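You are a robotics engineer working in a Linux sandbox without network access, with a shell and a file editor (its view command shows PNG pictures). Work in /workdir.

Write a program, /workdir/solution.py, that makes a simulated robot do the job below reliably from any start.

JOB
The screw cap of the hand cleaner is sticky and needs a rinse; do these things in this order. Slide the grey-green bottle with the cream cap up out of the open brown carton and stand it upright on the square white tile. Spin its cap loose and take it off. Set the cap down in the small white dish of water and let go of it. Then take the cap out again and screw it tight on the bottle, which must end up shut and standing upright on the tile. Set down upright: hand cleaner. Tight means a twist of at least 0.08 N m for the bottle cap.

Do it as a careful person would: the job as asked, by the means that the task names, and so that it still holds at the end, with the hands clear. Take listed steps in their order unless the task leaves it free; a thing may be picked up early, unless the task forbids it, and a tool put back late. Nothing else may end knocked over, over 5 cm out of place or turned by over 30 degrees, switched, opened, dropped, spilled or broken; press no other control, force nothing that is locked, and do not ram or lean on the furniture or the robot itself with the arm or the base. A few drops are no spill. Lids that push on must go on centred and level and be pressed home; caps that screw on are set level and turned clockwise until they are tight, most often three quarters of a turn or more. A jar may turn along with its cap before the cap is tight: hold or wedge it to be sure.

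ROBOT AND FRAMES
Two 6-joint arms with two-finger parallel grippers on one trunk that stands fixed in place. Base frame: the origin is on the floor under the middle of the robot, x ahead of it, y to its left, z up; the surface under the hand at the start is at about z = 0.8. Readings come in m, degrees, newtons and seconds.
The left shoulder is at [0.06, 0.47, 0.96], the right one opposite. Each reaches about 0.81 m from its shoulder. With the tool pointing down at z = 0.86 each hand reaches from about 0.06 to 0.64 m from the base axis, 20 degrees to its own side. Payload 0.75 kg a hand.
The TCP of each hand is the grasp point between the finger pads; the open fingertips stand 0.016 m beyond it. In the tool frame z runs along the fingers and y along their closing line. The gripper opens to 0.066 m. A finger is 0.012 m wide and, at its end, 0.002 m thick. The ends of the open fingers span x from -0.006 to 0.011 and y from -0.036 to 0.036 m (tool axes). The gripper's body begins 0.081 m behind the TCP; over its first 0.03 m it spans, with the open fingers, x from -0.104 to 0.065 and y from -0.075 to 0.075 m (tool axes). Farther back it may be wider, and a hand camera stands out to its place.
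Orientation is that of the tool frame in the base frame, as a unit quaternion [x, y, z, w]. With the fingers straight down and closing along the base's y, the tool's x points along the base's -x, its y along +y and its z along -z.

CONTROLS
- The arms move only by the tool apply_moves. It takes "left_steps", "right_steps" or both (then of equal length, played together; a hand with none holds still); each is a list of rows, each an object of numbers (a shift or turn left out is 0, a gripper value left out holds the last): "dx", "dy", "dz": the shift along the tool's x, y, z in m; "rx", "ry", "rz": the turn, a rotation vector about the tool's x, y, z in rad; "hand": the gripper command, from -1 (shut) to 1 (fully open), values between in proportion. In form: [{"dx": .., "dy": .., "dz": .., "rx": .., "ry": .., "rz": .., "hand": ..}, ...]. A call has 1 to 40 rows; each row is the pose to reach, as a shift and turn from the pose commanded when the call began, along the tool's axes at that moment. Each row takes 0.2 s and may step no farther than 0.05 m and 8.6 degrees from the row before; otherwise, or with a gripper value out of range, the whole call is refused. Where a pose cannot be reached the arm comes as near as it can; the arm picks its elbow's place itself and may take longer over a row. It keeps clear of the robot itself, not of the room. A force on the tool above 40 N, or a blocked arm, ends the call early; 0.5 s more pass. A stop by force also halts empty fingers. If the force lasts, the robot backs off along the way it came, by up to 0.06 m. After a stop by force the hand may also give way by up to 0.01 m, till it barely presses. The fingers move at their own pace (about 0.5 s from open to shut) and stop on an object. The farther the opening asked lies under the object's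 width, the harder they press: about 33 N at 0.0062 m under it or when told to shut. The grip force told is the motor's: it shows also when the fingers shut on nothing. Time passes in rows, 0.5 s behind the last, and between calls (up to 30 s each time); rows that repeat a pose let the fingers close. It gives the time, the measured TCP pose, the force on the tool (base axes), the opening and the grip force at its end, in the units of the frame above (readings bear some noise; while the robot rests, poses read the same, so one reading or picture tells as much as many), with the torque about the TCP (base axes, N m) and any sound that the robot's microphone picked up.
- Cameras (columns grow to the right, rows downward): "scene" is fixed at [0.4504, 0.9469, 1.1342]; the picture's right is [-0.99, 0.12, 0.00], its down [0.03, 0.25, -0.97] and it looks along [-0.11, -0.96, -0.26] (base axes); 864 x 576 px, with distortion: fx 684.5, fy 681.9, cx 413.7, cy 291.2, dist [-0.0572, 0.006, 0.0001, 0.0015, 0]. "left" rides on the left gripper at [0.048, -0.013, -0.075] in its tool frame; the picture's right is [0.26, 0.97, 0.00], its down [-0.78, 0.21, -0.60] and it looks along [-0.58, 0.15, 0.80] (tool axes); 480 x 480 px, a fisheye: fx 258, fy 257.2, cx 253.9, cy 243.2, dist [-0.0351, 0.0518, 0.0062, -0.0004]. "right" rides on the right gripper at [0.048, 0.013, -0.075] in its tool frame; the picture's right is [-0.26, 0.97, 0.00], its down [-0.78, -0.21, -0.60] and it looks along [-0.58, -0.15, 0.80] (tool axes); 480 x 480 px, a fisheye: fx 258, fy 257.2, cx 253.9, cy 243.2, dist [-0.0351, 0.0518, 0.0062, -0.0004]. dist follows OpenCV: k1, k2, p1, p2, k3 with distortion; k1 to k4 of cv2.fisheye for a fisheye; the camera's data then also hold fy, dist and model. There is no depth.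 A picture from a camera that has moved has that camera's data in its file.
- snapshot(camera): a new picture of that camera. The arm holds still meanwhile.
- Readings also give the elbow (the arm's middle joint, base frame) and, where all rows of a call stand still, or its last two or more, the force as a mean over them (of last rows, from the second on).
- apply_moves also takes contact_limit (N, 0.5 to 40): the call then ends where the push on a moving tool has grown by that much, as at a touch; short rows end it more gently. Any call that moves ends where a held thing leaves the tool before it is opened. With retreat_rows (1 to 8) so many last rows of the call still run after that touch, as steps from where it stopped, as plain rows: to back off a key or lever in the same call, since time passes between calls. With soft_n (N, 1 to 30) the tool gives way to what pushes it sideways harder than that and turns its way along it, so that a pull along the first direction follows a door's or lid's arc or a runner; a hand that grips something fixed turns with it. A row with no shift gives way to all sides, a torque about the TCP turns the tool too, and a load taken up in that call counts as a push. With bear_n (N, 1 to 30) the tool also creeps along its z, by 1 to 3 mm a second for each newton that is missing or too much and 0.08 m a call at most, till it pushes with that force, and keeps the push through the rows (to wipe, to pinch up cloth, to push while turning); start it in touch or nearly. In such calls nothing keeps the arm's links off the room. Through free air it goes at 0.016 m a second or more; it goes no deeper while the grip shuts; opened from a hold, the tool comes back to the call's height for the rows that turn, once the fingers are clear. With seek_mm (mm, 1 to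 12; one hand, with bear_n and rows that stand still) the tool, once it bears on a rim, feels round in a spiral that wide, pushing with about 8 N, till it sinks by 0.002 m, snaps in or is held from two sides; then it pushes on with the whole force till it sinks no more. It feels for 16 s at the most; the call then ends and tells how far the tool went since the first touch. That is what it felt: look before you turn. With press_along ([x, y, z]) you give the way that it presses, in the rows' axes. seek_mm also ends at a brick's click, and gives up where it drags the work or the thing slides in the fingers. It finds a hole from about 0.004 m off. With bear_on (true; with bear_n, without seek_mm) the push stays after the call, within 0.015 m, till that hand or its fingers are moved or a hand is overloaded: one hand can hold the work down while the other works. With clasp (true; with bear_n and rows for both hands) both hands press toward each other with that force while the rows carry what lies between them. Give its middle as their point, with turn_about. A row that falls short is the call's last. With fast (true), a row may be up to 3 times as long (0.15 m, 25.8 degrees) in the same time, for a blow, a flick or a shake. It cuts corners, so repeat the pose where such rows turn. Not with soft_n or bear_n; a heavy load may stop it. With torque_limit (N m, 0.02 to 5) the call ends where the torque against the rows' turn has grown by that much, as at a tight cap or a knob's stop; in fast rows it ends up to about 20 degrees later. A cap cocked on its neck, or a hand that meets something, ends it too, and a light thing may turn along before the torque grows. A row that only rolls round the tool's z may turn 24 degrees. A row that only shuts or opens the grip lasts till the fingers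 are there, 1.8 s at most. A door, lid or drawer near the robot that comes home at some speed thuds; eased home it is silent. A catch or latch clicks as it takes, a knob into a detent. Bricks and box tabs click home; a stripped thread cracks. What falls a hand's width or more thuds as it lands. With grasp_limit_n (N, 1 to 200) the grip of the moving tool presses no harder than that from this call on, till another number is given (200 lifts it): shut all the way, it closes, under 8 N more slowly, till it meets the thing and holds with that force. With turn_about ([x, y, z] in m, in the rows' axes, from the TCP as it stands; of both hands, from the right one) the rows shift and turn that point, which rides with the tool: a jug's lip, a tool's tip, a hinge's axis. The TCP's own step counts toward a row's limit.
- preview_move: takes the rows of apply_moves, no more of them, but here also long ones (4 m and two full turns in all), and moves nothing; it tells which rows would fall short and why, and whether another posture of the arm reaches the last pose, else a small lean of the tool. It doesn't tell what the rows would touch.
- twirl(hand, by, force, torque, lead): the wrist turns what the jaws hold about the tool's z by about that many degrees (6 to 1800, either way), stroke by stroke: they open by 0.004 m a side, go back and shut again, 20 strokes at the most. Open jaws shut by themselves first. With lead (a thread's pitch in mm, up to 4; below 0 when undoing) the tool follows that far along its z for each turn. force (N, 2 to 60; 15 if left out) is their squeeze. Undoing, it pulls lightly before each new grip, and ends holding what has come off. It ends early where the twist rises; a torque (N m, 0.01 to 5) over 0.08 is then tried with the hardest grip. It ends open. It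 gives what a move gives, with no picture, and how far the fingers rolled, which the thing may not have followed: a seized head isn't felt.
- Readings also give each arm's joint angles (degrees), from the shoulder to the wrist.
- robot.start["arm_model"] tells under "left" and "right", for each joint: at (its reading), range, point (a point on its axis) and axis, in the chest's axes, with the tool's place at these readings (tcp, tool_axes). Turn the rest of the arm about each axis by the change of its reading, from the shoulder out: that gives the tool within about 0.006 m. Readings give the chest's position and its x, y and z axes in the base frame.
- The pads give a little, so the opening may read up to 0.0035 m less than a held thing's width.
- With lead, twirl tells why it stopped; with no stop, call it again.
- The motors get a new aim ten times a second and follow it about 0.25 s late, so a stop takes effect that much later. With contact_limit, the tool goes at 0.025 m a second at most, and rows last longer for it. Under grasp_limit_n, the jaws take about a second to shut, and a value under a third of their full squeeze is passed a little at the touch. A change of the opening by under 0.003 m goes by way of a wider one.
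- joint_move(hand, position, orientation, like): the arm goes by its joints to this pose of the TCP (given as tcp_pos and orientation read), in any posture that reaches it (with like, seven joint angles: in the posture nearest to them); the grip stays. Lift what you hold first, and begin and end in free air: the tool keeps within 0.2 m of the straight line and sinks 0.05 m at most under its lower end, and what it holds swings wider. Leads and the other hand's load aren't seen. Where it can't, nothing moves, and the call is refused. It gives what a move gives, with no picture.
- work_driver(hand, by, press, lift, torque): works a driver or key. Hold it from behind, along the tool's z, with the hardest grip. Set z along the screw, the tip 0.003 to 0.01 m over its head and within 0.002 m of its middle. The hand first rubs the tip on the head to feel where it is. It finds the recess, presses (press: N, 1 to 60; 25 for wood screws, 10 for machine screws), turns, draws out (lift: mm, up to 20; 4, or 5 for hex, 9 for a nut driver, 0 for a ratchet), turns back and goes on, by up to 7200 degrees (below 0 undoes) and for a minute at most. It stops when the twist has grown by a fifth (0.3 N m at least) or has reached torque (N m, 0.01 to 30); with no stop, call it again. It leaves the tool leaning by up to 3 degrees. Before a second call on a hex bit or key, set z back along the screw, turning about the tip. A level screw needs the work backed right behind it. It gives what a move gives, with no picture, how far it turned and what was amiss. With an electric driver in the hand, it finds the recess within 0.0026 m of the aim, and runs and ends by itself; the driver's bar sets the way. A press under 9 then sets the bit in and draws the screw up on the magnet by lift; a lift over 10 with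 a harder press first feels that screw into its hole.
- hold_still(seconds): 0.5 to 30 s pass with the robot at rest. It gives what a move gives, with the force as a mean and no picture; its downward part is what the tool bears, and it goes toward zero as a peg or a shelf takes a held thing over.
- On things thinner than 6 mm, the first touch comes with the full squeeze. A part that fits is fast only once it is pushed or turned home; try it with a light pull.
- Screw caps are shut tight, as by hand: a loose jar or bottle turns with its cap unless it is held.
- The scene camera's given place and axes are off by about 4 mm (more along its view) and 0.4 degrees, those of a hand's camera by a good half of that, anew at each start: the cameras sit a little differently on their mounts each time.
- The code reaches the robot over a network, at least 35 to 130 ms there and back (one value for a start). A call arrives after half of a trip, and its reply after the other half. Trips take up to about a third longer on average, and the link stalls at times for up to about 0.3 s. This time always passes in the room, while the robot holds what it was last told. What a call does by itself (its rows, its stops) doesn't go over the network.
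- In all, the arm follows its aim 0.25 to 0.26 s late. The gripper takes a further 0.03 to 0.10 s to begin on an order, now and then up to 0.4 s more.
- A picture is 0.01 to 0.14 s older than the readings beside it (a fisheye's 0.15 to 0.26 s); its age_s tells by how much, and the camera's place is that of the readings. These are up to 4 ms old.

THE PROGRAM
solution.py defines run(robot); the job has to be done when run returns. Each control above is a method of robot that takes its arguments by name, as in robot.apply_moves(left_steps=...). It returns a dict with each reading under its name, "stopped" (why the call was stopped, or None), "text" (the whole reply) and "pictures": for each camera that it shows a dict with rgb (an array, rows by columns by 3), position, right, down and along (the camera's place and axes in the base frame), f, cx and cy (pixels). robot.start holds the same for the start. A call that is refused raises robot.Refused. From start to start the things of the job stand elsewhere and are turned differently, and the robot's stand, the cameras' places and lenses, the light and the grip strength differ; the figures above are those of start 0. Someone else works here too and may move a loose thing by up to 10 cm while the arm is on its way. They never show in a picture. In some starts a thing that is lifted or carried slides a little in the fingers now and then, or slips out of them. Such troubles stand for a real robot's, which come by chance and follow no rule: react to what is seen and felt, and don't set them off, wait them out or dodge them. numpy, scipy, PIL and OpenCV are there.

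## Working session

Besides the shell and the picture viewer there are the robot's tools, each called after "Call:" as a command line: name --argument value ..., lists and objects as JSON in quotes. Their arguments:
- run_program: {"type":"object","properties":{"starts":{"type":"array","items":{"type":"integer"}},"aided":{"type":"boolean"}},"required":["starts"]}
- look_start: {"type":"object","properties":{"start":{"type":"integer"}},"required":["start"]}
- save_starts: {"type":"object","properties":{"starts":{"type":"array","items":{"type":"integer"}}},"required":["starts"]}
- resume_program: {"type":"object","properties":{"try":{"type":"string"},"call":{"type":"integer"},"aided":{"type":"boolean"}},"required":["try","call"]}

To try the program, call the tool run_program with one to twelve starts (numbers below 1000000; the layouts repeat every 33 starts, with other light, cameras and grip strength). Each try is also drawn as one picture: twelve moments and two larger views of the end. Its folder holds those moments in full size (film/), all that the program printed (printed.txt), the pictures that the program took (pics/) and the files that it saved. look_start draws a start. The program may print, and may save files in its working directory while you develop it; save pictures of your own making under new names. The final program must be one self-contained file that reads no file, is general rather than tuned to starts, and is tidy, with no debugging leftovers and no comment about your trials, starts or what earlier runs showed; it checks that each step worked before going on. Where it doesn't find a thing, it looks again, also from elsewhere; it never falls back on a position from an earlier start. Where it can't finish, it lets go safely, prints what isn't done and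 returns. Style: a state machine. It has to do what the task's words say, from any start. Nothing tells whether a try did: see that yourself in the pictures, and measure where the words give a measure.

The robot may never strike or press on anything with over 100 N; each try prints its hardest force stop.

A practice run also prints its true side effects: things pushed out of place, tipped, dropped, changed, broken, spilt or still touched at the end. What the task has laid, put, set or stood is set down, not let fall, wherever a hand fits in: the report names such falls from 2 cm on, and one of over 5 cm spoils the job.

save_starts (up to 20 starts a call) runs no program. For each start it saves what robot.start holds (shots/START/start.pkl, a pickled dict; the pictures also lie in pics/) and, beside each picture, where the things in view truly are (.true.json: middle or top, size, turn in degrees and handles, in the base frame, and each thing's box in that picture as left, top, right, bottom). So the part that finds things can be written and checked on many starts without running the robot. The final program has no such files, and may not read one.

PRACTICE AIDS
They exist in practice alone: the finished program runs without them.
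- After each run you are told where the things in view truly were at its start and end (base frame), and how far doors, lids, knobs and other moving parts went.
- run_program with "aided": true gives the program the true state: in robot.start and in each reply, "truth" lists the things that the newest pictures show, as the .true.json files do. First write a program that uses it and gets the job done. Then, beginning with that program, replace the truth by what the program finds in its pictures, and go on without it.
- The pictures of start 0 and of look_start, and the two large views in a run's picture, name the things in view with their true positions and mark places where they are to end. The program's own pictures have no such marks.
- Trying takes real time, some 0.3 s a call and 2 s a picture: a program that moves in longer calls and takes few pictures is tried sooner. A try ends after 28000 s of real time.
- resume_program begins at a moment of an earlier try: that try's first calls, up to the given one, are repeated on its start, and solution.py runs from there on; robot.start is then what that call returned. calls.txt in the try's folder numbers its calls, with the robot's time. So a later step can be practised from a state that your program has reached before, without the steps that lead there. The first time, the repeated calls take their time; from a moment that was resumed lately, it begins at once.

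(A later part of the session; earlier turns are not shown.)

```bash
cd /workdir/dev; wc -l p*.py; cat p3_job.py
```

```text
   50 p0_head.py
  256 p1_vision.py
  190 p2_arm.py
  610 p3_job.py
   34 p9_dev.py
    8 plot.py
 1148 total

TABLE, TILE_TOP, CAP_HEIGHT, CAP_OVER_FOOT, CAP_OVER_DISH_FOOT = 0.8, 0.806, 0.937, 0.132, 0.0115
WORK_AREA = (0.28, -0.28), (0.7, 0.56)
SCENE = [("scene", None, 0, 0)]
POSTS = {"left": [("left", (0.33, 0.33, 1.15), -50, 28), ("left", (0.38, 0.3, 1.2), -70, 25)],
         "right": [("right", (0.28, -0.18, 1.15), 58, 35), ("right", (0.3, -0.1, 1.2), 62, 25)]}
LOOKOUTS = [("left", (0.36, 0.26, 1.1), -8, 18), ("left", (0.34, 0.14, 1.1), -25, 18), ("left", (0.33, 0.37, 1.06), 10, 12)]
SIDE_GRASP, TOP_GRASP, DISH_GRASP = np.array([[0.005, 0.0, 0.009], [0.0008, 0.0, 0.013], [0.0025, 0.0, 0.012]])
SIDEWAYS = np.array([0.004, 0.004, 0.0004])
OPEN, AJAR, WIDER, NARROW, SHUT = 1.0, 0.6, 0.25, -0.04, -1.0
LONG, SHORT, LIGHT = 72, 28, 5
LIFT, LOW_LIFT, HOVER, ON_TILE, PATIENCE = 0.105, 0.03, 0.022, 0.038, 12
GRIPPER = np.array([(x, y, z) for xs, ys, zs in (((-0.027, 0, 0.027), (-0.05, 0.05), (-0.05,)),
                                                 ((-0.02, 0.02), (-0.075, -0.05, -0.025, 0.025, 0.05, 0.075), (-0.07, -0.095)),
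                                                 ((0.04, 0.063), (-0.025, 0.0), (-0.07, -0.092)),
                                                 ((-0.06, -0.08, -0.1, -0.122), (-0.025, 0.025), (-0.09, -0.13)))
                    for x in xs for y in ys for z in zs])


class Job:
    """The state machine: each state is a method that returns the next one."""

    def __init__(self, robot):
        self.link = Link(robot)
        self.arms = {side: Arm(self.link, side) for side in ("left", "right")}
        self.arm = self.arms["left"]
        # Progress; the cap is "tight", "loose" or "off".
        self.cap_state, self.freed, self.stood, self.rinsed = "tight", False, False, False
        self.setbacks = self.hard_strokes = 0
        # Things as last seen. The bottle's place is that of its tight cap; a level turns UP into the seen vertical.
        self.bottle = self.cap = self.dish = self.tile = self.tile_rot = None
        self.level = self.low_level = np.eye(3)
        # The bottle's carry: the shift that is due, the place it is to reach and how high it goes.
        self.errand = self.spot = self.lift = None
        # The load: its shape, its place and axis in the tool's frame, and the tool pose at which it has support.
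        self.load = self.held = self.held_axis = self.rest = None
        # For work at the table's height: the tool frame, the place to wait at, the cabinet's points.
        self.low_frame = self.porch = self.walls = None
        self.skew, self.tight_gap, self.idle_twist = np.zeros(6), 0.0, 0.0

    # Seeing

    def view(self, arm=None):
        arm = arm or self.arm
        picture = Picture(self.link.snapshot(arm.side), arm.mount)
        for side in (1, -1):
            picture.hide((FINGER + [0, arm.read("width") / 2, 0]) * [1, side, 1] @ arm.rot.T + arm.pos)
        if self.load is CAP and arm is self.arm:
            picture.hide(CAP_HULL @ align(UP, arm.rot @ self.held_axis).T + self.carried)
        return picture

    def visit(self, side, place, heading, lean):
        arm, frame = self.arms[side], tool_axes(heading, lean)
        if np.linalg.norm(arm.pos - place) > 0.02 or np.linalg.norm(rotvec(arm.rot @ frame.T)) > 0.1:
            arm.travel(np.array(place), frame, step=0.03, grip=SHUT if self.load and arm is self.arm else OPEN)
        return arm

    def views(self, viewpoints):
        for viewpoint in viewpoints:
            yield Picture(self.link.snapshot("scene")) if viewpoint in SCENE else self.view(self.visit(*viewpoint))

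    def track(self, picture, shape, pos, rot, shift, tilt, least=0.35):
        """The pose of a thing that lies close to where it is expected."""
        pos, rot, score = locate(picture, shape, pos, rot, shift, tilt, draws=600 if np.max(shift) < 0.005 else 3000)
        DEV.see(self, picture, shape, pos, rot, score)  #dev
        require(score > least, "lost sight of what the hand works on")
        return pos, rot

    def scan(self, picture, shape, height, least, near=None):
        """The pose of a thing anywhere in the work area or round a place; None if it does not show."""
        low, high = WORK_AREA if near is None else (near[:2] - 0.12, near[:2] + 0.12)
        if shape is TILE:
            picture.hide_carton()
        pos, rot, score = search(picture, shape, (*low, height), high)
        DEV.see(self, picture, shape, pos, rot, score, 'scan')  #dev
        return (pos, rot) if score > least else None

    @property
    def bottle_shape(self):
        return BOTTLE if self.cap_state == "tight" else BODY

    def spot_bottle(self):
        found = self.scan(self.view(), self.bottle_shape, CAP_HEIGHT, 0.52, self.bottle)
        require(found, "the bottle is not where it was")
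        self.bottle, self.level = found[0], align(UP, found[1][:, 2])

    def see_parts(self, shift=0.003, gap=None):
        """The cap's offset from its tight place on the bottle; with a gap, both are known to share an axis."""
        load, self.load = self.load, None
        picture, self.load = self.view(), load
        if gap is not None:
            self.bottle, rot = self.track(picture, capped(gap), self.bottle, self.level, shift, 1.5)
            self.level, self.cap = align(UP, rot[:, 2]), self.bottle + gap * rot[:, 2]
        rot = align(UP, self.arm.rot @ self.held_axis) if load is CAP else self.level
        self.cap, rot = self.track(picture, CAP, self.cap, rot, 0.003, 0.3)
        picture.hide(CAP_HULL @ rot.T + self.cap)
        self.bottle, _ = self.track(picture, BODY, self.bottle, self.level, shift, 0.3)
        say('  gap', (self.cap - self.bottle) @ self.level * 1000)  #dev
        return (self.cap - self.bottle) @ self.level

    def spot_low(self, shape, height, least, name):
        """Looks for a thing on the table, looks again from a porch near it and notes what stands round it."""
        arm = self.arm
        found = next(filter(None, (self.scan(picture, shape, height, least) for picture in self.views(LOOKOUTS + SCENE))), None)
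        require(found, f"cannot find the {name}")
        arm.travel(self.porch_of(found[0]), tool_axes(arm.azimuth(found[0]), 30))
        picture = self.view()
        found = self.scan(picture, shape, height, least, found[0])
        require(found, f"the {name} is not where it was")
        place, swing = found[0], spin(arm.azimuth(found[0]) - arm.azimuth(self.bottle))
        self.porch, self.low_level = self.porch_of(place), swing @ self.level @ swing.T
        walls = picture.ground(picture.cabinet(), place, found[1][:, 2] if shape is DISH else self.low_level[:, 2]) - place
        self.walls = walls[np.abs(np.linalg.norm(walls, axis=1) - 0.14) < 0.1, :2]
        return place

    # Hand

    @property
    def up(self):
        return self.level[:, 2]

    @property
    def carried(self):
        return self.arm.pos + self.arm.rot @ self.held

    def in_hand(self, point):
        return self.arm.rot.T @ (point - self.arm.pos)

    def holding(self):
        return 0.018 < self.arm.read("width") < 0.028

    def check_load(self):
        require(self.holding(), f"the {'cap' if self.load is CAP else 'bottle'} slipped out of the fingers")

    def take(self, load, centre, up):
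        """Shuts the fingers and notes how the load lies in them and where it can be put back."""
        self.held, self.held_axis = self.in_hand(centre) * [1, 0, 1], up @ self.arm.rot
        self.arm.grip(SHUT)
        require(self.holding(), "the fingers missed the cap")
        self.load, self.rest = load, (self.arm.pos, self.arm.rot)

    def let_go(self, opening):
        self.arm.grip(opening)
        self.load = None

    def put_back(self):
        """Takes the load to where it last had support."""
        arm, (place, frame) = self.arm, self.rest
        if np.linalg.norm((arm.pos - place)[:2]) > 0.025:
            height = max(arm.pos[2], 1.0)
            arm.move(np.r_[arm.pos[:2], height], arm.rot)
            arm.travel(np.r_[place[:2], height], frame)
        arm.move(place, frame, step=0.008)

    def back_off(self):
        """Leaves the work along the fingers, then inward and up."""
        arm = self.arm
        if arm.pos[2] < 1.0:
            arm.move(arm.pos - 0.04 * arm.rot[:, 2], arm.rot, step=0.012)
            inward = arm.inward(arm.pos) * np.clip(arm.distance(arm.pos) - 0.33, 0, 0.09)
            arm.move(arm.pos + inward + max(1.01 - arm.pos[2], 0) * UP, arm.rot)

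    def over(self, cap, roll=0.0):
        """The most upright tool frame that reaches a grasp from above at this place; if rolled, through a whole stroke."""
        for lean in range(40):
            frame = self.level @ tool_axes(self.arm.azimuth(cap) + roll, lean)
            if self.arm.stretch(cap - frame @ TOP_GRASP, frame) < np.interp(abs(roll), [0, LONG / 2], [REACH, LOADED_REACH]):
                break
        return frame

    def beside(self, cap, goal):
        """A leaning tool frame that can carry the bottle to the goal, turned aside so that the wrist stays bent."""
        arm = self.arm
        for lean in range(40, 79):
            frames = [self.level @ tool_axes(arm.azimuth(place) + arm.sign * aside, lean) for place, aside in ((cap, 15), (goal, 25))]
            if max(arm.stretch(place + LIFT * self.up - frame @ SIDE_GRASP, frame)
                   for place, frame in zip((cap, goal), frames)) < LOADED_REACH - 0.01:
                break
        return frames[0]

    def porch_of(self, place):
        return np.r_[place[:2], 1.0] + 0.09 * self.arm.inward(place)

    def room(self, place, frame):
        """The hand's clearance at a low place from the bottle, the cabinet and the end of its reach; 3 cm is plenty."""
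        body = (GRIPPER - self.held) @ frame.T
        to_bottle = np.linalg.norm(body[:, :2] + (place - self.bottle)[:2], axis=1).min() - 0.035
        to_walls = np.linalg.norm(body[:, None, :2] - self.walls, axis=2).min(initial=1)
        to_reach = 0.03 + 2 * (REACH - self.arm.stretch(place + 0.085 * UP, frame))
        return min(0.03, to_bottle, to_walls, to_reach)

    def cap_upright(self, place, roll, tip):
        """The tool frame, rolled so far from the arm's heading, in which the held cap is upright but for an outward tip."""
        down = tool_axes(0, 0)
        return spin(self.arm.azimuth(place)) @ turn([0, -np.radians(tip), 0]) @ spin(roll) @ align(down @ self.held_axis, UP) @ down

    def choose_low_frame(self, place):
        """Picks a roll and a tip that leave the hand room, and the slant that it needs to reach the bottle; gives the room."""
        needed = angle_between(-self.over(self.bottle + 0.028 * UP)[:, 2], self.up) - 5

        def merit(option):
            (roll, tip), frame = option, self.cap_upright(place, *option)
            room, slant = self.room(place, frame), angle_between(-frame[:, 2], UP)
            return (room + 3 * min(room - 0.008, 0) - 2e-5 * abs(roll) - 3e-4 * tip - 3e-3 * max(tip - 12, 0)
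                    - 1e-3 * max(slant - 12, 0) - 2.5e-3 * max(needed - slant, 0))

        choice = max(((roll, tip) for roll in range(-160, 161, 5) for tip in range(0, 21, 4)), key=merit)
        self.low_frame = self.low_level @ self.cap_upright(place, *choice)
        say('  room', choice, self.room(place, self.cap_upright(place, *choice)) * 1000, len(self.walls), 'slant', angle_between(-self.low_frame[:, 2], UP), 'needed', needed)  #dev
        return self.room(place, self.cap_upright(place, *choice))

    def centre_on_cap(self, rise, roll):
        """Brings the open fingers round the cap on the bottle; gives how far it stands above its tight place."""
        for _ in range(5):
            frame = self.over(self.bottle + rise * UP, roll)
            self.arm.settle(self.cap - frame @ TOP_GRASP, frame, tol=0.0013, tries=3, swing=8, grip=AJAR)
            gap = self.see_parts(gap=np.clip((self.cap - self.bottle) @ self.up, 0, 0.007))[2]
            if np.linalg.norm((self.in_hand(self.cap) - TOP_GRASP) * [0.9, 1, 1]) < 0.0022:
                break
        return gap

    def gauge_skew(self, sweep):
        """Finds how the readings' error changes as the hand swings round the cap: shift and tilt per degree."""
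        ends = []
        for roll in (sweep / 2, -sweep / 2):
            self.centre_on_cap(0.004, roll)
            ends.append(np.r_[self.bottle, rotvec(self.level)])
        self.skew = (ends[0] - ends[1]) / sweep
        say('  skew', self.skew[:3] * 72000, np.degrees(self.skew[3:]) * 72)  #dev

    def stroke(self, sweep, push):
        """Grips the cap, presses the bottle onto the tile, twists by the sweep and lets go; gives the twist felt."""
        arm = self.arm
        arm.anchor()
        centre, frame = self.cap, arm.rot
        start = centre - frame @ (self.in_hand(centre) * [1, 0, 1])

        def at(share):
            skew = share * sweep * self.skew
            swing = turn(skew[3:]) @ spin(share * sweep, self.up)
            return centre + skew[:3] + swing @ (start - centre), swing @ frame

        arm.play([(*at(0), share, SHUT) for share in (0, 0, 0, 0, 0.25, 0.5, 0.75, 1, 1, 1)], push)
        require(self.holding(), "the fingers missed the cap")
        f0 = np.array(arm.read('wrist_force')); p0 = arm.pos - start; DEV.peek(self, 'pressed')  #dev
        arm.play([(*at(min(k / 9, 1)), 1, SHUT) for k in range(1, 13)], push)
        twist = np.sign(sweep) * arm.rot[:, 2] @ arm.read("ft_torque")
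        say('  twisted', sweep, push, twist, np.array(arm.read('wrist_force')).round(), p0 * 1000, (arm.pos - at(1)[0]) * 1000, round(angle_between(-frame[:, 2], self.up))); DEV.peek(self, 'turned')  #dev
        arm.play([(*at(1), share, SHUT) for share in (0.66, 0.33, 0)] + [(*at(1), 0, AJAR)] * 3, push)
        return twist

    def inset(self):
        """The place on the tile, from its middle, that brings a far bottle nearer to the twisting arm."""
        left = self.arms["left"]
        wish = left.inward(self.tile) * max(left.distance(self.tile) - 0.51, 0) * (not self.rinsed)
        return self.tile_rot @ np.clip(wish @ self.tile_rot, -0.025, 0.025) * [1, 1, 0]

    def off_spot(self, picture, centre, rot, rise=0.0):
        """Where the bottle's foot is from the tile's middle, given how high over the tile it is."""
        level = align(UP, self.tile_rot[:, 2])
        eye, foot = ((point - self.tile) @ level for point in (picture.eye, centre - CAP_OVER_FOOT * rot[:, 2]))
        return (eye + (foot - eye) * (eye[2] - rise) / (eye[2] - foot[2])) * [1, 1, 0]

    def miss(self, rise):
        """How far the hovering bottle is from over its place on the tile, as the idle hand or the scene camera sees it."""
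        side, place, _, _ = POSTS["right" if self.arm.side == "left" else "left"][0]
        bearing = np.degrees(np.arctan2(*(self.carried - place)[1::-1]))
        for picture in self.views([(side, place, bearing + 8 * self.arm.sign, 38)] + SCENE):
< truncated lines 277-328 >
... self.arm, self.bottle + self.errand
        for back, rise, shift, tilt in [(0.15, 0.03, 0, 0), (0.06, 0.005, 0.008, 2), (0.015, 0, 0.005, 1)] + [(0, 0, 0.004, 1)] * 4:
            frame = self.beside(self.bottle, np.r_[self.spot[:2], self.bottle[2]])
            goal = self.bottle - frame @ (SIDE_GRASP + [0, 0, back]) + rise * UP
            arm.travel(goal, frame, grip=OPEN)
            arm.settle(goal, frame, tries=1 if back else 3)
            if not shift:
                self.spot_bottle()
                continue
            self.bottle, rot = self.track(self.view(), BOTTLE, self.bottle, self.level, shift, tilt, 0.52)
            self.level = align(UP, rot[:, 2])
            if not back and np.linalg.norm((self.in_hand(self.bottle) - SIDE_GRASP) * [1, 0.5, 0.7]) < 0.002:
                break
        self.take(BOTTLE, self.bottle, self.up)
        return self.lift_bottle

    def lift_bottle(self):
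        arm, (start, frame) = self.arm, self.rest
        self.lift, self.stood = LOW_LIFT if self.freed else LIFT, False
        inward = arm.inward(start) * np.clip(arm.stretch(start + self.lift * self.up, frame) - LOADED_REACH, 0, 0.014)
        for share in (0.33, 1):
            arm.move(start + share * (self.lift * self.up + inward), frame, step=0.012)
            say('  lift', arm.read('width') * 1000, (arm.pos - start) * 1000, arm.stretch(arm.pos, arm.rot) * 1000)  #dev
            self.check_load()
        centre, rot = self.track(self.view(), BOTTLE, self.carried, self.level, 0.004, 2, 0.5)
        self.held, self.held_axis = self.in_hand(centre), rot[:, 2] @ arm.rot
        require((centre - self.bottle) @ self.up > self.lift - 0.015, "the bottle did not come up")
        return self.stand_bottle

    def stand_bottle(self):
        """The first carry is guided from outside; a later one shifts the bottle by what the survey saw."""
        arm, guided = self.arm, not self.freed
        spot = np.r_[(self.spot if guided else self.bottle + self.errand)[:2], self.bottle[2] + 0.002]
        upright = align(arm.rot @ self.held_axis, self.up) @ arm.rot
        frame = spin(arm.azimuth(spot) + arm.sign * 25 - heading_of(upright)) @ upright
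        arm.move(spot - frame @ self.held + self.lift * UP, frame)
        self.check_load()
        self.rest, self.freed = (spot - frame @ self.held, frame), True
        for _ in range(3 * guided):
            arm.move(spot - frame @ self.held + HOVER * UP, frame)
            self.check_load()
            miss = self.miss(self.carried[2] - spot[2])
            say('  miss', miss * 1000, 'true', 'tile' in DEV.T and (np.subtract(DEV.T['tile']['centre'], DEV.T['bottle']['centre']) + self.inset()) * 1000, 'stretch', arm.stretch(arm.pos, arm.rot) * 1000)  #dev
            spot[:2] = (self.carried + miss)[:2]
            if np.linalg.norm(miss) < 0.012:
                break
        for rise in (0.012, 0.003, -0.003, -0.009, -0.015, -0.021):
            before = arm.pos[2]
            arm.move(spot - frame @ self.held + rise * UP, frame, step=0.008)
            say('  down', rise * 1000, (self.carried - spot) * 1000, np.array(arm.read('wrist_force')))  #dev
            self.check_load()
            if rise < 0 and before - arm.pos[2] < 0.003:
                break
        self.let_go(OPEN)
        self.stood = True
        self.back_off()
        return self.survey

    def face_bottle(self):
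        """Comes over the bottle with the left hand and sees whether the cap is on it."""
        arm = self.arm
        for rise, shift, tilt in [(0.08, 0, 0), (0.04, 0.006, 2)] + [(0.015, 0.004, 1)] * (self.cap_state == "tight"):
            frame = self.over(self.bottle + rise * self.up)
            goal = self.bottle + rise * self.up - frame @ TOP_GRASP
            arm.travel(goal, frame)
            arm.settle(goal, frame, tries=1)
            if not shift:
                self.spot_bottle()
                continue
            picture = self.view()
            self.bottle, rot = self.track(picture, self.bottle_shape, self.bottle, self.level, shift, tilt, 0.5)
            self.level = align(UP, rot[:, 2])
        if self.load:
            return self.seat_cap if self.rinsed else self.find_dish
        top, shoulder = (picture.warmth(self.bottle + spots @ self.level.T) for spots in (CAP_SPOTS, SHOULDER_SPOTS))
        say('  warmth', top, shoulder)  #dev
        if self.cap_state != "tight":
            self.cap_state = "loose" if top - shoulder > 0.05 else "off"
        self.cap = self.bottle + 0.002 * (self.cap_state == "loose") * self.up
        return self.find_cap if self.cap_state == "off" else self.spin_down if self.rinsed else self.unscrew

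    def unscrew(self):
        """Short hard strokes break the cap loose, long light ones spin it up the thread."""
        gap, free = 0, 0
        self.gauge_skew(LONG)
        for count in range(18):
            hard = gap < 0.0008 and count % 4 < 2
            sweep, push = (SHORT, min(12 + 1.5 * self.hard_strokes, 20)) if hard else (LONG, LIGHT)
            self.hard_strokes += hard
            gap = self.centre_on_cap(0.004, -sweep / 2)
            if self.cap_state == "tight":
                self.cap_state, self.tight_gap = "loose", np.clip(gap, -0.0003, 0.0003)
            gap -= self.tight_gap
            self.stroke(sweep, push)
            free += gap > 0.0023 and not hard
            if free == 2:
                return self.lift_cap
        raise Trouble("the cap does not come loose")

    def lift_cap(self):
        arm = self.arm
        self.centre_on_cap(0.016, 0)
        self.take(BOTTLE, self.cap, self.up)
        arm.move(arm.pos + 0.012 * self.up, arm.rot, step=0.005)
        require(self.holding(), "the cap slipped out of the fingers")
        self.cap = self.carried
        require(self.see_parts(0.006)[2] > 0.007, "the cap did not come off")
        self.load, self.cap_state, self.held = CAP, "off", self.in_hand(self.cap)
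        frame = self.over(self.bottle + 0.05 * UP)
        arm.move(self.bottle + 0.05 * UP - frame @ self.held, frame)
        return self.seat_cap if self.rinsed else self.find_dish

    def find_dish(self):
        self.dish = self.spot_low(DISH, TABLE, 0.65, "dish")
        self.choose_low_frame(self.dish)
        self.arm.travel(self.porch, self.low_frame)
        return self.dip_cap

    def dip_cap(self):
        arm, frame, up = self.arm, self.low_frame, self.low_level[:, 2]
        depth = (CAP_OVER_DISH_FOOT + 0.011 * np.radians(angle_between(frame @ self.held_axis, up))) * up
        aside = 0.012 * (frame[:, 2] - (frame[:, 2] @ up) * up)
        for rise, shy, shift, least in ((0.075, 0.015, 0.012, 0.55), (0.035, 0, 0.005, 0.45), (0.01, 0, 0.004, 0.35)):
            goal = self.dish + depth + aside + rise * up + shy * arm.inward(self.dish) - frame @ self.held
            arm.move(goal, frame, step=0.012)
            arm.settle(goal, frame, tol=0.0015, tries=2)
            self.check_load()
            self.dish, _ = self.track(self.view(), DISH, self.dish, self.low_level, shift, 0.7, least)
        self.rest = self.dish + depth + aside - 0.001 * up - frame @ self.held, frame
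        arm.move(*self.rest, step=0.004)
        self.check_load()
        self.cap = self.carried - ((self.carried - self.dish) @ up - CAP_OVER_DISH_FOOT) * up
        say('  dipped', (self.carried - self.dish) * 1000, np.array(arm.read('wrist_force')), arm.read('width') * 1000)  #dev
        self.let_go(NARROW)
        arm.move(arm.pos + 0.04 * up, frame, step=0.008)
        self.cap, _ = self.track(self.view(), CAP_TOP, self.cap, self.low_level, SIDEWAYS, 0.3)
        self.rinsed = True
        return self.fetch_cap

    def find_cap(self):
        """Comes over a cap that got away."""
        arm = self.arm
        self.cap = self.spot_low(CAP_TOP, TABLE + 0.01, 0.82, "cap")
        self.held, self.held_axis = DISH_GRASP, -UP
        require(self.choose_low_frame(self.cap) > 0.002, "the hand has no room to pick up the cap")
        arm.travel(self.porch, self.low_frame, grip=NARROW)
        for rise, shy, shift in ((0.09, 0.03, 0.012), (0.05, 0.008, 0.006)):
            goal = self.cap + rise * UP + shy * arm.inward(self.cap) - self.low_frame @ DISH_GRASP
            arm.settle(goal, self.low_frame, tol=0.002, tries=2, step=0.012)
            self.cap, _ = self.track(self.view(), CAP_TOP, self.cap, self.low_level, shift, 0.3, 0.5)
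        return self.fetch_cap

    def fetch_cap(self):
        """The fingers pass the cap's top opened wider than the dish's floor would let them."""
        arm, frame, up = self.arm, self.low_frame, self.low_level[:, 2]
        clearance = 0.008 * np.radians(angle_between(-frame[:, 2], up))

        def hover(rise, grip, tries):
            arm.settle(self.cap + rise * up - frame @ DISH_GRASP, frame, tries=tries, grip=grip)
            self.cap, _ = self.track(self.view(), CAP_TOP, self.cap, self.low_level, SIDEWAYS, 0.3)
            return self.in_hand(self.cap + rise * up) - DISH_GRASP

        for _ in range(5):
            if abs(hover(0.022, WIDER, 3)[1]) < 0.002 and hover(0.006, WIDER, 1)[2] < 0.003:
                break
        for _ in range(3):
            if np.linalg.norm(hover(clearance, NARROW, 2) * [1, 0.6, 0.7]) < 0.002:
                break
        require(self.in_hand(self.cap)[2] < DISH_GRASP[2] + 0.007, "the fingers do not get round the cap")
        self.take(CAP, self.cap, unit(up - (up @ arm.rot[:, 1]) * arm.rot[:, 1]))
        arm.move(arm.pos + 0.075 * up, frame, step=0.008)
        self.check_load()
        arm.move(self.porch, frame, step=0.012)
        self.check_load()
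        return self.face_bottle if self.rinsed else self.find_dish

    def seat_cap(self):
        """Centres the cap just over the neck and lowers it; each new try allows for how it drifted on the way down."""
        arm = self.arm
        frames = [self.level @ self.cap_upright(self.bottle, roll, tip)
                  for tip in (0, 2.5, 5) for roll in (0, 50, -50, 100, -100, 150, -150)]
        frame = min(frames, key=lambda frame: max(arm.stretch(self.bottle + 0.028 * UP, frame), REACH))
        high = align(frame[:, 2], self.over(self.bottle + 0.045 * UP)[:, 2]) @ frame
        arm.travel(self.bottle + 0.045 * UP - high @ self.held, high)
        say('  slant', angle_between(-frame[:, 2], UP), 'stretch', arm.stretch(self.bottle + 0.028 * UP, frame) * 1000)  #dev
        drift = np.zeros(2)

        def look(shift=0.003):
            self.check_load()
            self.cap = self.carried
            gap = self.see_parts(shift)
            self.held = self.in_hand(self.cap)
            return gap

        def hover(rise, shift):
            arm.settle(self.bottle + self.level @ np.r_[-drift, rise] - frame @ self.held, frame, tol=0.0006, tries=3)
            return look(shift)

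        hover(0.026, 0.008)
        for highest in (0.005, 0.006, 0.007, 0.007):
            hover(0.017, 0.005)
            for _ in range(6):
                above = hover(0.0105, 0.003)
                if np.linalg.norm(above[:2] + drift) < 0.0009:
                    break
            arm.trim(arm.pos + (0.0015 - above[2]) * self.up, arm.rot, step=0.003)
            below = look()
            if below[2] < highest and np.linalg.norm(below[:2]) < 0.003:
                self.let_go(AJAR)
                self.cap_state, frame = "loose", self.over(self.bottle + 0.03 * UP)
                arm.move(arm.pos + 0.015 * self.up, arm.rot, step=0.008)
                arm.travel(self.cap + 0.02 * self.up - frame @ TOP_GRASP, frame)
                return self.spin_down
            say('  seat missed')  #dev
            drift = np.clip(0.7 * (below - above)[:2], -0.002, 0.002)
        raise Trouble("the cap does not go onto the neck")

    def spin_down(self):
        """Long light strokes, until the cap is twice seen at the foot of the thread."""
        twists, home = [], 0
        self.gauge_skew(-LONG)
        for _ in range(11):
            gap = self.centre_on_cap(0.004, LONG / 2) - self.tight_gap
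            if gap > 0.0045:
                self.count_setback("the cap sits askew on the neck")
                return self.lift_cap
            twists.append(self.stroke(-LONG, LIGHT + 1))
            home += gap < 0.0007
            if home == 2:
                self.idle_twist = np.median(twists)
                return self.tighten
        self.count_setback("the cap does not screw down")
        return self.unscrew

    def tighten(self):
        """Short hard strokes, until the twist has risen well over the idle one or the cap has long ceased to sink."""
        gaps, firm = [], 0
        for push in (13, 14, 15, 15):
            gaps.append(self.centre_on_cap(0.004, SHORT / 2) - self.tight_gap)
            firm += self.stroke(-SHORT, push) - self.idle_twist > 0.11
            if firm == 2:
                break
        require(np.mean(gaps) < 0.0008, "the cap is not down on the bottle")
        self.cap_state = "tight"
        self.let_go(OPEN)
        self.back_off()
        return self.survey

    def recover(self):
        """Frees the hand, unless it has the cap, and starts over from a fresh look."""
        for arm in self.arms.values():
            arm.lag[:] = 0
        if self.load is BOTTLE and self.holding():
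            self.put_back()
        if self.load is not CAP or not self.holding():
            self.let_go(NARROW if self.arm.pos[2] < 0.9 else OPEN)
        self.back_off()
        return self.survey

    def give_up(self):
        if self.load and self.holding():
            self.put_back()
        self.let_go(NARROW if self.arm.pos[2] < 0.9 else OPEN)
        self.back_off()

    def setback(self, trouble):
        self.setbacks += 1
        print(f"Setback: {trouble}.")
        say('SETBACK', trouble, traceback.format_exc() if not isinstance(trouble, Trouble) else ''); self.link.snapshot('scene'); self.link.snapshot(self.arm.side); say(DEV.state())  #dev
        return self.recover if self.setbacks <= PATIENCE else self.give_up if self.setbacks <= PATIENCE + 2 else None

    def report(self):
        steps = {"standing the bottle on the tile": self.stood, "rinsing the cap": self.rinsed,
                 "shutting the bottle": self.cap_state == "tight"}
        missing = [step for step, done in steps.items() if not done]
        print("Not done: " + ", ".join(missing) + "." if missing else "The cap is rinsed and tight, and the bottle stands on the tile.")


def run(robot):
    job = Job(robot)
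    DEV.truth(robot.start)  #dev
    state = job.prepare
    while state:
        try:
            say('==', state.__name__, job.arm.side, job.link.reading['time'])  #dev
            state = state()
        except (Trouble, robot.Refused, ValueError) as trouble:
            state = job.setback(trouble)
        except Exception: say(traceback.format_exc()); print(traceback.format_exc()); state = None  #dev
    job.report()
    DEV.save()  #dev
```

```bash
cd /workdir/dev; sed -n 274,331p p3_job.py; cat p0_head.py p2_arm.py
```

```text
                self.tile, self.tile_rot = tile
                return self.inset() - self.off_spot(picture, centre, rot, rise)
        return np.zeros(3)

    def count_setback(self, complaint):
        """Notes a step that has to be done over."""
        require(self.setbacks < PATIENCE, complaint)
        self.setbacks += 1
        say('AGAIN', complaint)  #dev

    # States

    def prepare(self):
        for side, arm in self.arms.items():
            if not arm.calibrate(self.link.robot.start["pictures"][side]):
                self.visit(*POSTS[side][0]).calibrate(self.link.snapshot(side))
        return self.survey

    def survey(self):
        """With both hands drawn back, sees where the bottle stands and picks the step that is due."""
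        near, far = (POSTS[side] for side in (("left", "right") if self.freed and not self.load else ("right", "left")))
        self.visit(*POSTS["right"][0]), self.visit(*POSTS["left"][0])
        for picture, least in zip(self.views([near[0], far[0], near[1], far[1], near[0], far[0], *SCENE]), [0.7] * 3 + [0.6] * 4):
            bottle = self.scan(picture, WHOLE_BODY if self.freed else BOTTLE, CAP_HEIGHT, 0.58)
            if bottle:
                picture.hide(BOTTLE_HULL @ bottle[1].T + bottle[0])
                tile = self.scan(picture, TILE, TILE_TOP, least)
                if tile:
                    break
        else:
            raise Trouble("cannot find the bottle and the tile")
        self.visit(*POSTS["right"][0]), self.visit(*POSTS["left"][0])
        (self.tile, self.tile_rot), self.bottle, self.level = tile, np.r_[bottle[0][:2], CAP_HEIGHT], np.eye(3)
        foot = self.off_spot(picture, *bottle)
        say('  off tile', np.abs(foot @ self.tile_rot)[:2].max() * 1000, foot * 1000, 'true', DEV.off_tile())  #dev
        self.stood &= np.abs(foot @ self.tile_rot)[:2].max() < ON_TILE and np.linalg.norm(foot - self.inset()) < ON_TILE
        if not self.stood and self.cap_state == "tight":
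            self.errand = self.inset() - foot
            self.arm = min(self.arms.values(), key=lambda arm: max(arm.distance(self.bottle), arm.distance(self.bottle + self.errand)))
            if self.freed:
                self.count_setback("the bottle stands too near the tile's edge")
            return self.pick_bottle
        self.arm = self.arms["left"]
        return None if self.rinsed and self.cap_state == "tight" else self.face_bottle

    def pick_bottle(self):
        arm, self.spot = self.arm, self.bottle + self.errand
        for back, rise, shift, tilt in [(0.15, 0.03, 0, 0), (0.06, 0.005, 0.008, 2), (0.015, 0, 0.005, 1)] + [(0, 0, 0.004, 1)] * 4:
            frame = self.beside(self.bottle, np.r_[self.spot[:2], self.bottle[2]])
            goal = self.bottle - frame @ (SIDE_GRASP + [0, 0, back]) + rise * UP
            arm.travel(goal, frame, grip=OPEN)
            arm.settle(goal, frame, tries=1 if back else 3)
            if not shift:
                self.spot_bottle()
                continue
            self.bottle, rot = self.track(self.view(), BOTTLE, self.bottle, self.level, shift, tilt, 0.52)
            self.level = align(UP, rot[:, 2])
            if not back and np.linalg.norm((self.in_hand(self.bottle) - SIDE_GRASP) * [1, 0.5, 0.7]) < 0.002:
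"""Rinses the screw cap of the hand cleaner.

Each thing is found by laying a model of its outline on a picture's edges, and a hand is steered by what its own
camera shows. The arm that reaches best carries the bottle while the other one watches the tile. The left hand does
all work on the cap; it keeps the bottle from turning by pressing it onto the tile while it twists.
"""
import cv2
import numpy as np
from scipy.spatial.transform import Rotation

UP = np.array([0.0, 0.0, 1.0])


def unit(vectors):
    return vectors / np.maximum(np.linalg.norm(vectors, axis=-1, keepdims=True), 1e-9)


def turn(vector):
    return Rotation.from_rotvec(vector).as_matrix()


def rotvec(matrix):
    return Rotation.from_matrix(matrix).as_rotvec()


def spin(degrees, axis=UP):
    return turn(np.radians(degrees) * axis)


def wrap(degrees):
    return (degrees + 180) % 360 - 180


def angle_between(a, b):
    return np.degrees(np.arccos(np.clip(unit(a) @ unit(b), -1, 1)))


def align(a, b):
    """The smallest turn that takes direction a to direction b."""
    return spin(angle_between(a, b), unit(np.cross(a, b)))


def tool_axes(heading, lean):
    """Tool frame that closes level and points down, leaned toward the heading (degrees)."""
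    return spin(heading) @ turn([0, -np.radians(lean), 0]) @ np.diag([-1.0, 1.0, -1.0])


def heading_of(frame):
    return np.degrees(np.arctan2(-frame[0, 1], frame[1, 1]))


JOINTS = [0, 1, 3, 4, 5, 6]
STIFFNESS = np.array([4.0, 3.3, 6.0, 1.0, 1.0, 1.0])
ROW_KEYS = ("dx", "dy", "dz", "rx", "ry", "rz")
WRIST_TO_TCP, REACH, LOADED_REACH, SLIGHT_TILT = 0.2, 0.57, 0.555, np.radians(1)


class Trouble(Exception):
    """A step did not work out."""


def require(condition, complaint):
    if not condition:
        raise Trouble(complaint)


class Link:
    """The robot, with its latest readings."""

    def __init__(self, robot):
        self.robot, self.reading = robot, robot.start

    def call(self, name, **args):
        self.reading = getattr(self.robot, name)(**args)
        DEV.call(name, self.reading)  #dev
        return self.reading

    def snapshot(self, camera):
        reply = self.robot.snapshot(camera=camera)
        DEV.snap(camera, reply)  #dev
        return reply["pictures"][camera]


class Arm:
    def __init__(self, link, side):
        self.link, self.side, self.sign = link, side, 1 if side == "left" else -1
        start = link.robot.start
        model, chest, axes = start["arm_model"][side], np.array(start["chest position"]), np.array(start["chest axes"])
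        self.zero = np.array(model["at"])[JOINTS]
        self.points = np.array(model["point"])[JOINTS] @ axes + chest
        self.axes = np.array(model["axis"])[JOINTS] @ axes
        self.axes /= np.linalg.norm(self.axes, axis=1)[:, None]
        self.home = np.array(model["tcp"]) @ axes + chest, turn(rotvec((np.array(model["tool_axes"]) @ axes).T))
        self.shoulder = self.points[1]
        self.lag, self.aim, self.mount = np.zeros(6), None, np.zeros(3)

    def read(self, name):
        return self.link.reading[f"{self.side}_{name}"]

    @property
    def pos(self):
        return np.array(self.read("tcp_pos"))

    @property
    def rot(self):
        return Rotation.from_quat(self.read("orientation")).as_matrix()

    @property
    def joints(self):
        return self.inverse(self.pos, self.rot, np.array(self.read("joint angles"))[JOINTS])

    def azimuth(self, p):
        return np.degrees(np.arctan2(p[1] - self.shoulder[1], p[0] - self.shoulder[0]))

    def distance(self, p):
        return np.linalg.norm((p - self.shoulder)[:2])

    def inward(self, p):
        return unit((self.shoulder - p) * [1, 1, 0])

    def stretch(self, p, R):
        """How far the wrist is from the shoulder at this pose."""
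        return np.linalg.norm(p - WRIST_TO_TCP * R[:, 2] - self.shoulder)

    def calibrate(self, data):
        """Finds how the hand camera sits on its mount from where the fingers show in its picture."""
        picture, edges = Picture(data), FINGER_EDGES + [0, self.read("width") / 2, 0]
        fingers = Wire(np.vstack([edges, edges * [1, -1, 1]]), 0.0015)
        pos, _, score = locate(picture, fingers, self.pos, self.rot, 0.0025, 0.05, 0.05, 900)
        if score > 0.7:
            self.mount = picture.axes @ (self.pos - pos)
        say('mount', self.mount * 1000, score)  #dev
        return score > 0.7

    def dead_band(self, p, R):
        wrist = p - WRIST_TO_TCP * R[:, 2] - self.shoulder
        return np.array([0.14, 0.35 + 1.8 * np.hypot(*wrist[:2]), 0.24, 0.0, 0.18, 0.0])

    def forward(self, q):
        R, t, axes, points = np.eye(3), np.zeros(3), [], []
        for axis, point, step in zip(self.axes, self.points, turn(self.axes * np.radians(q - self.zero)[:, None])):
            axes.append(R @ axis)
            points.append(R @ point + t)
            t, R = t + R @ (point - step @ point), R @ step
        p = R @ self.home[0] + t
        return p, R @ self.home[1], np.vstack([np.cross(axes, p - np.array(points)).T, WRIST_TO_TCP * np.array(axes).T])

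    def inverse(self, p, R, q):
        for _ in range(5):
            p0, R0, J = self.forward(q)
            q = q + np.degrees(np.linalg.solve(J.T @ J + 1e-4 * np.eye(6), J.T @ np.r_[p - p0, WRIST_TO_TCP * rotvec(R @ R0.T)]))
        return q

    def row(self, base, p, R, q, lead):
        """The row that asks for a pose with the joints led by some degrees, and the pose thus commanded."""
        plain_p, plain_R, _ = self.forward(q)
        lead_p, lead_R, _ = self.forward(q + lead)
        aim = p + lead_p - plain_p, lead_R @ plain_R.T @ R
        step = np.r_[base[1].T @ (aim[0] - base[0]), rotvec(base[1].T @ aim[1])]
        return dict(zip(ROW_KEYS, map(float, step))), aim

    def move(self, p, R, step=0.02, swing=6.0, grip=None, **options):
        """A straight move. Each joint is led by its dead band, which is taken up before the tool sets off."""
        p0, R0, q = self.pos, self.rot, self.joints
        shift, swung = np.asarray(p) - p0, rotvec(R @ R0.T)
        count = int(np.clip(np.ceil(max(np.linalg.norm(shift) / step, np.degrees(np.linalg.norm(swung)) / swing)), 2, 36))
        base, lag, rows = self.forward(q + self.lag)[:2], self.lag.copy(), []
        for k in range(1, count + 1):
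            way_p, way_R = p0 + shift * k / count, turn(swung * k / count) @ R0
            before, q = q, self.inverse(way_p, way_R, q)
            way, band = np.sign(q - before), self.dead_band(way_p, way_R)
            slack = way * np.maximum(band - way * lag, 0) * np.clip(np.abs(q - before) * count / 0.06 - 0.5, 0, 1)
            if k == 1 and np.abs(slack).max() > 0.5:
                rows += [self.row(base, p0, R0, before, lag + share * slack)[0] for share in (0.5, 1)]
                lag += slack
            else:
                lag += np.clip(slack, -1.4, 1.4)
            rows.append(self.row(base, way_p, way_R, q, lag)[0])
        rows = [row if grip is None else {**row, "hand": float(grip)} for row in rows + rows[-1:] * 2]
        reply = self.link.call("apply_moves", **{f"{self.side}_steps": rows}, **options)
        self.lag = np.clip(q + lag - self.joints, -band, band) * (reply["stopped"] is None)
        require(not reply["stopped"], "the arm was stopped")

    def travel(self, p, R, **options):
        """A long move; the turn is split so that the wrist rolls the way its range allows."""
        p0, R0 = self.pos, self.rot
        h0, h1 = heading_of(R0), heading_of(R)
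        total = wrap(h1 - self.azimuth(p)) + self.azimuth(p) - wrap(h0 - self.azimuth(p0)) - self.azimuth(p0)
        tilt = rotvec(spin(-h1) @ R @ R0.T @ spin(h0))
        legs = int(abs(total) // 100) + 1
        for f in np.arange(1, legs + 1) / legs:
            self.move(p0 + f * (p - p0), spin(h0 + f * total) @ turn(f * tilt) @ spin(-h0) @ R0, **options)

    def spare_shoulder(self, q, angle):
        """The shift and tilt of the pose at joints q that let the sticky shoulder stay at this angle."""
        J = self.forward(q)[2]
        weighted, step = J * np.array([1, 1, 1, 0.05, 0.05, 1])[:, None], np.radians(angle - q[1])
        others = np.linalg.lstsq(weighted * [1, 0, 1, 1, 1, 1], -weighted[:, 1] * step, rcond=None)[0]
        change = J @ others + J[:, 1] * step
        return change[:3], change[3:] / WRIST_TO_TCP

    def trim(self, p, R, **options):
        """A small correction that leaves out the shoulder where a slight tilt can stand in for it."""
        shift, tilt = self.spare_shoulder(self.inverse(p, R, self.joints), self.joints[1])
        if np.linalg.norm(tilt) < SLIGHT_TILT:
            p, R = p + shift, turn(tilt) @ R
        self.move(p, R, **options)

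    def settle(self, p, R, tol=0.001, tries=4, **options):
        for k in range(tries):
            error = (self.pos - p) * [1, 1, 0.6]
            off = np.degrees(np.linalg.norm(rotvec(self.rot @ R.T)))
            if np.linalg.norm(error) < tol and off < 1.3:
                break
            go = self.trim if np.linalg.norm(error) < 0.006 and off < 3 else self.move
            go(p, R, **options)

    def anchor(self):
        """Begins a run of open-loop rows. The force read in free air shows how shoulder and elbow are preloaded."""
        self.anchored = q = self.joints
        _, R, J = self.forward(q)
        self.aim = self.forward(q + self.lag)[:2]
        self.preload = self.read("wrist_force") @ (np.cross(J[3:].T, R[:, 2]).T - J[:3]) * [0, 1, 1, 0, 0, 0]

    def play(self, poses, push):
        """Open-loop rows through (position, frame, share of the downward push, grip)."""
        rows, q, base = [], self.joints, self.aim
        for p, R, share, grip in poses:
            q = self.inverse(p, R, q)
            shift, tilt = self.spare_shoulder(q, self.anchored[1])
            part = SLIGHT_TILT / max(np.linalg.norm(tilt), SLIGHT_TILT)
            p, R = p + part * shift, turn(part * tilt) @ R
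            torques = -self.forward(q)[2][2] * (push * np.array([0, 1, 1.1, 1, 1, 0]) + [0, 2.5, 0, 0, 0, 0])
            row, self.aim = self.row(base, p, R, q, self.lag + share * (torques - self.preload) / STIFFNESS)
            rows.append({**row, "hand": float(grip)})
        require(not self.link.call("apply_moves", **{f"{self.side}_steps": rows})["stopped"], "the arm was stopped")

    def grip(self, value, rows=3, **options):
        return self.link.call("apply_moves", **{f"{self.side}_steps": [{"hand": float(value)}] * rows}, **options)
```

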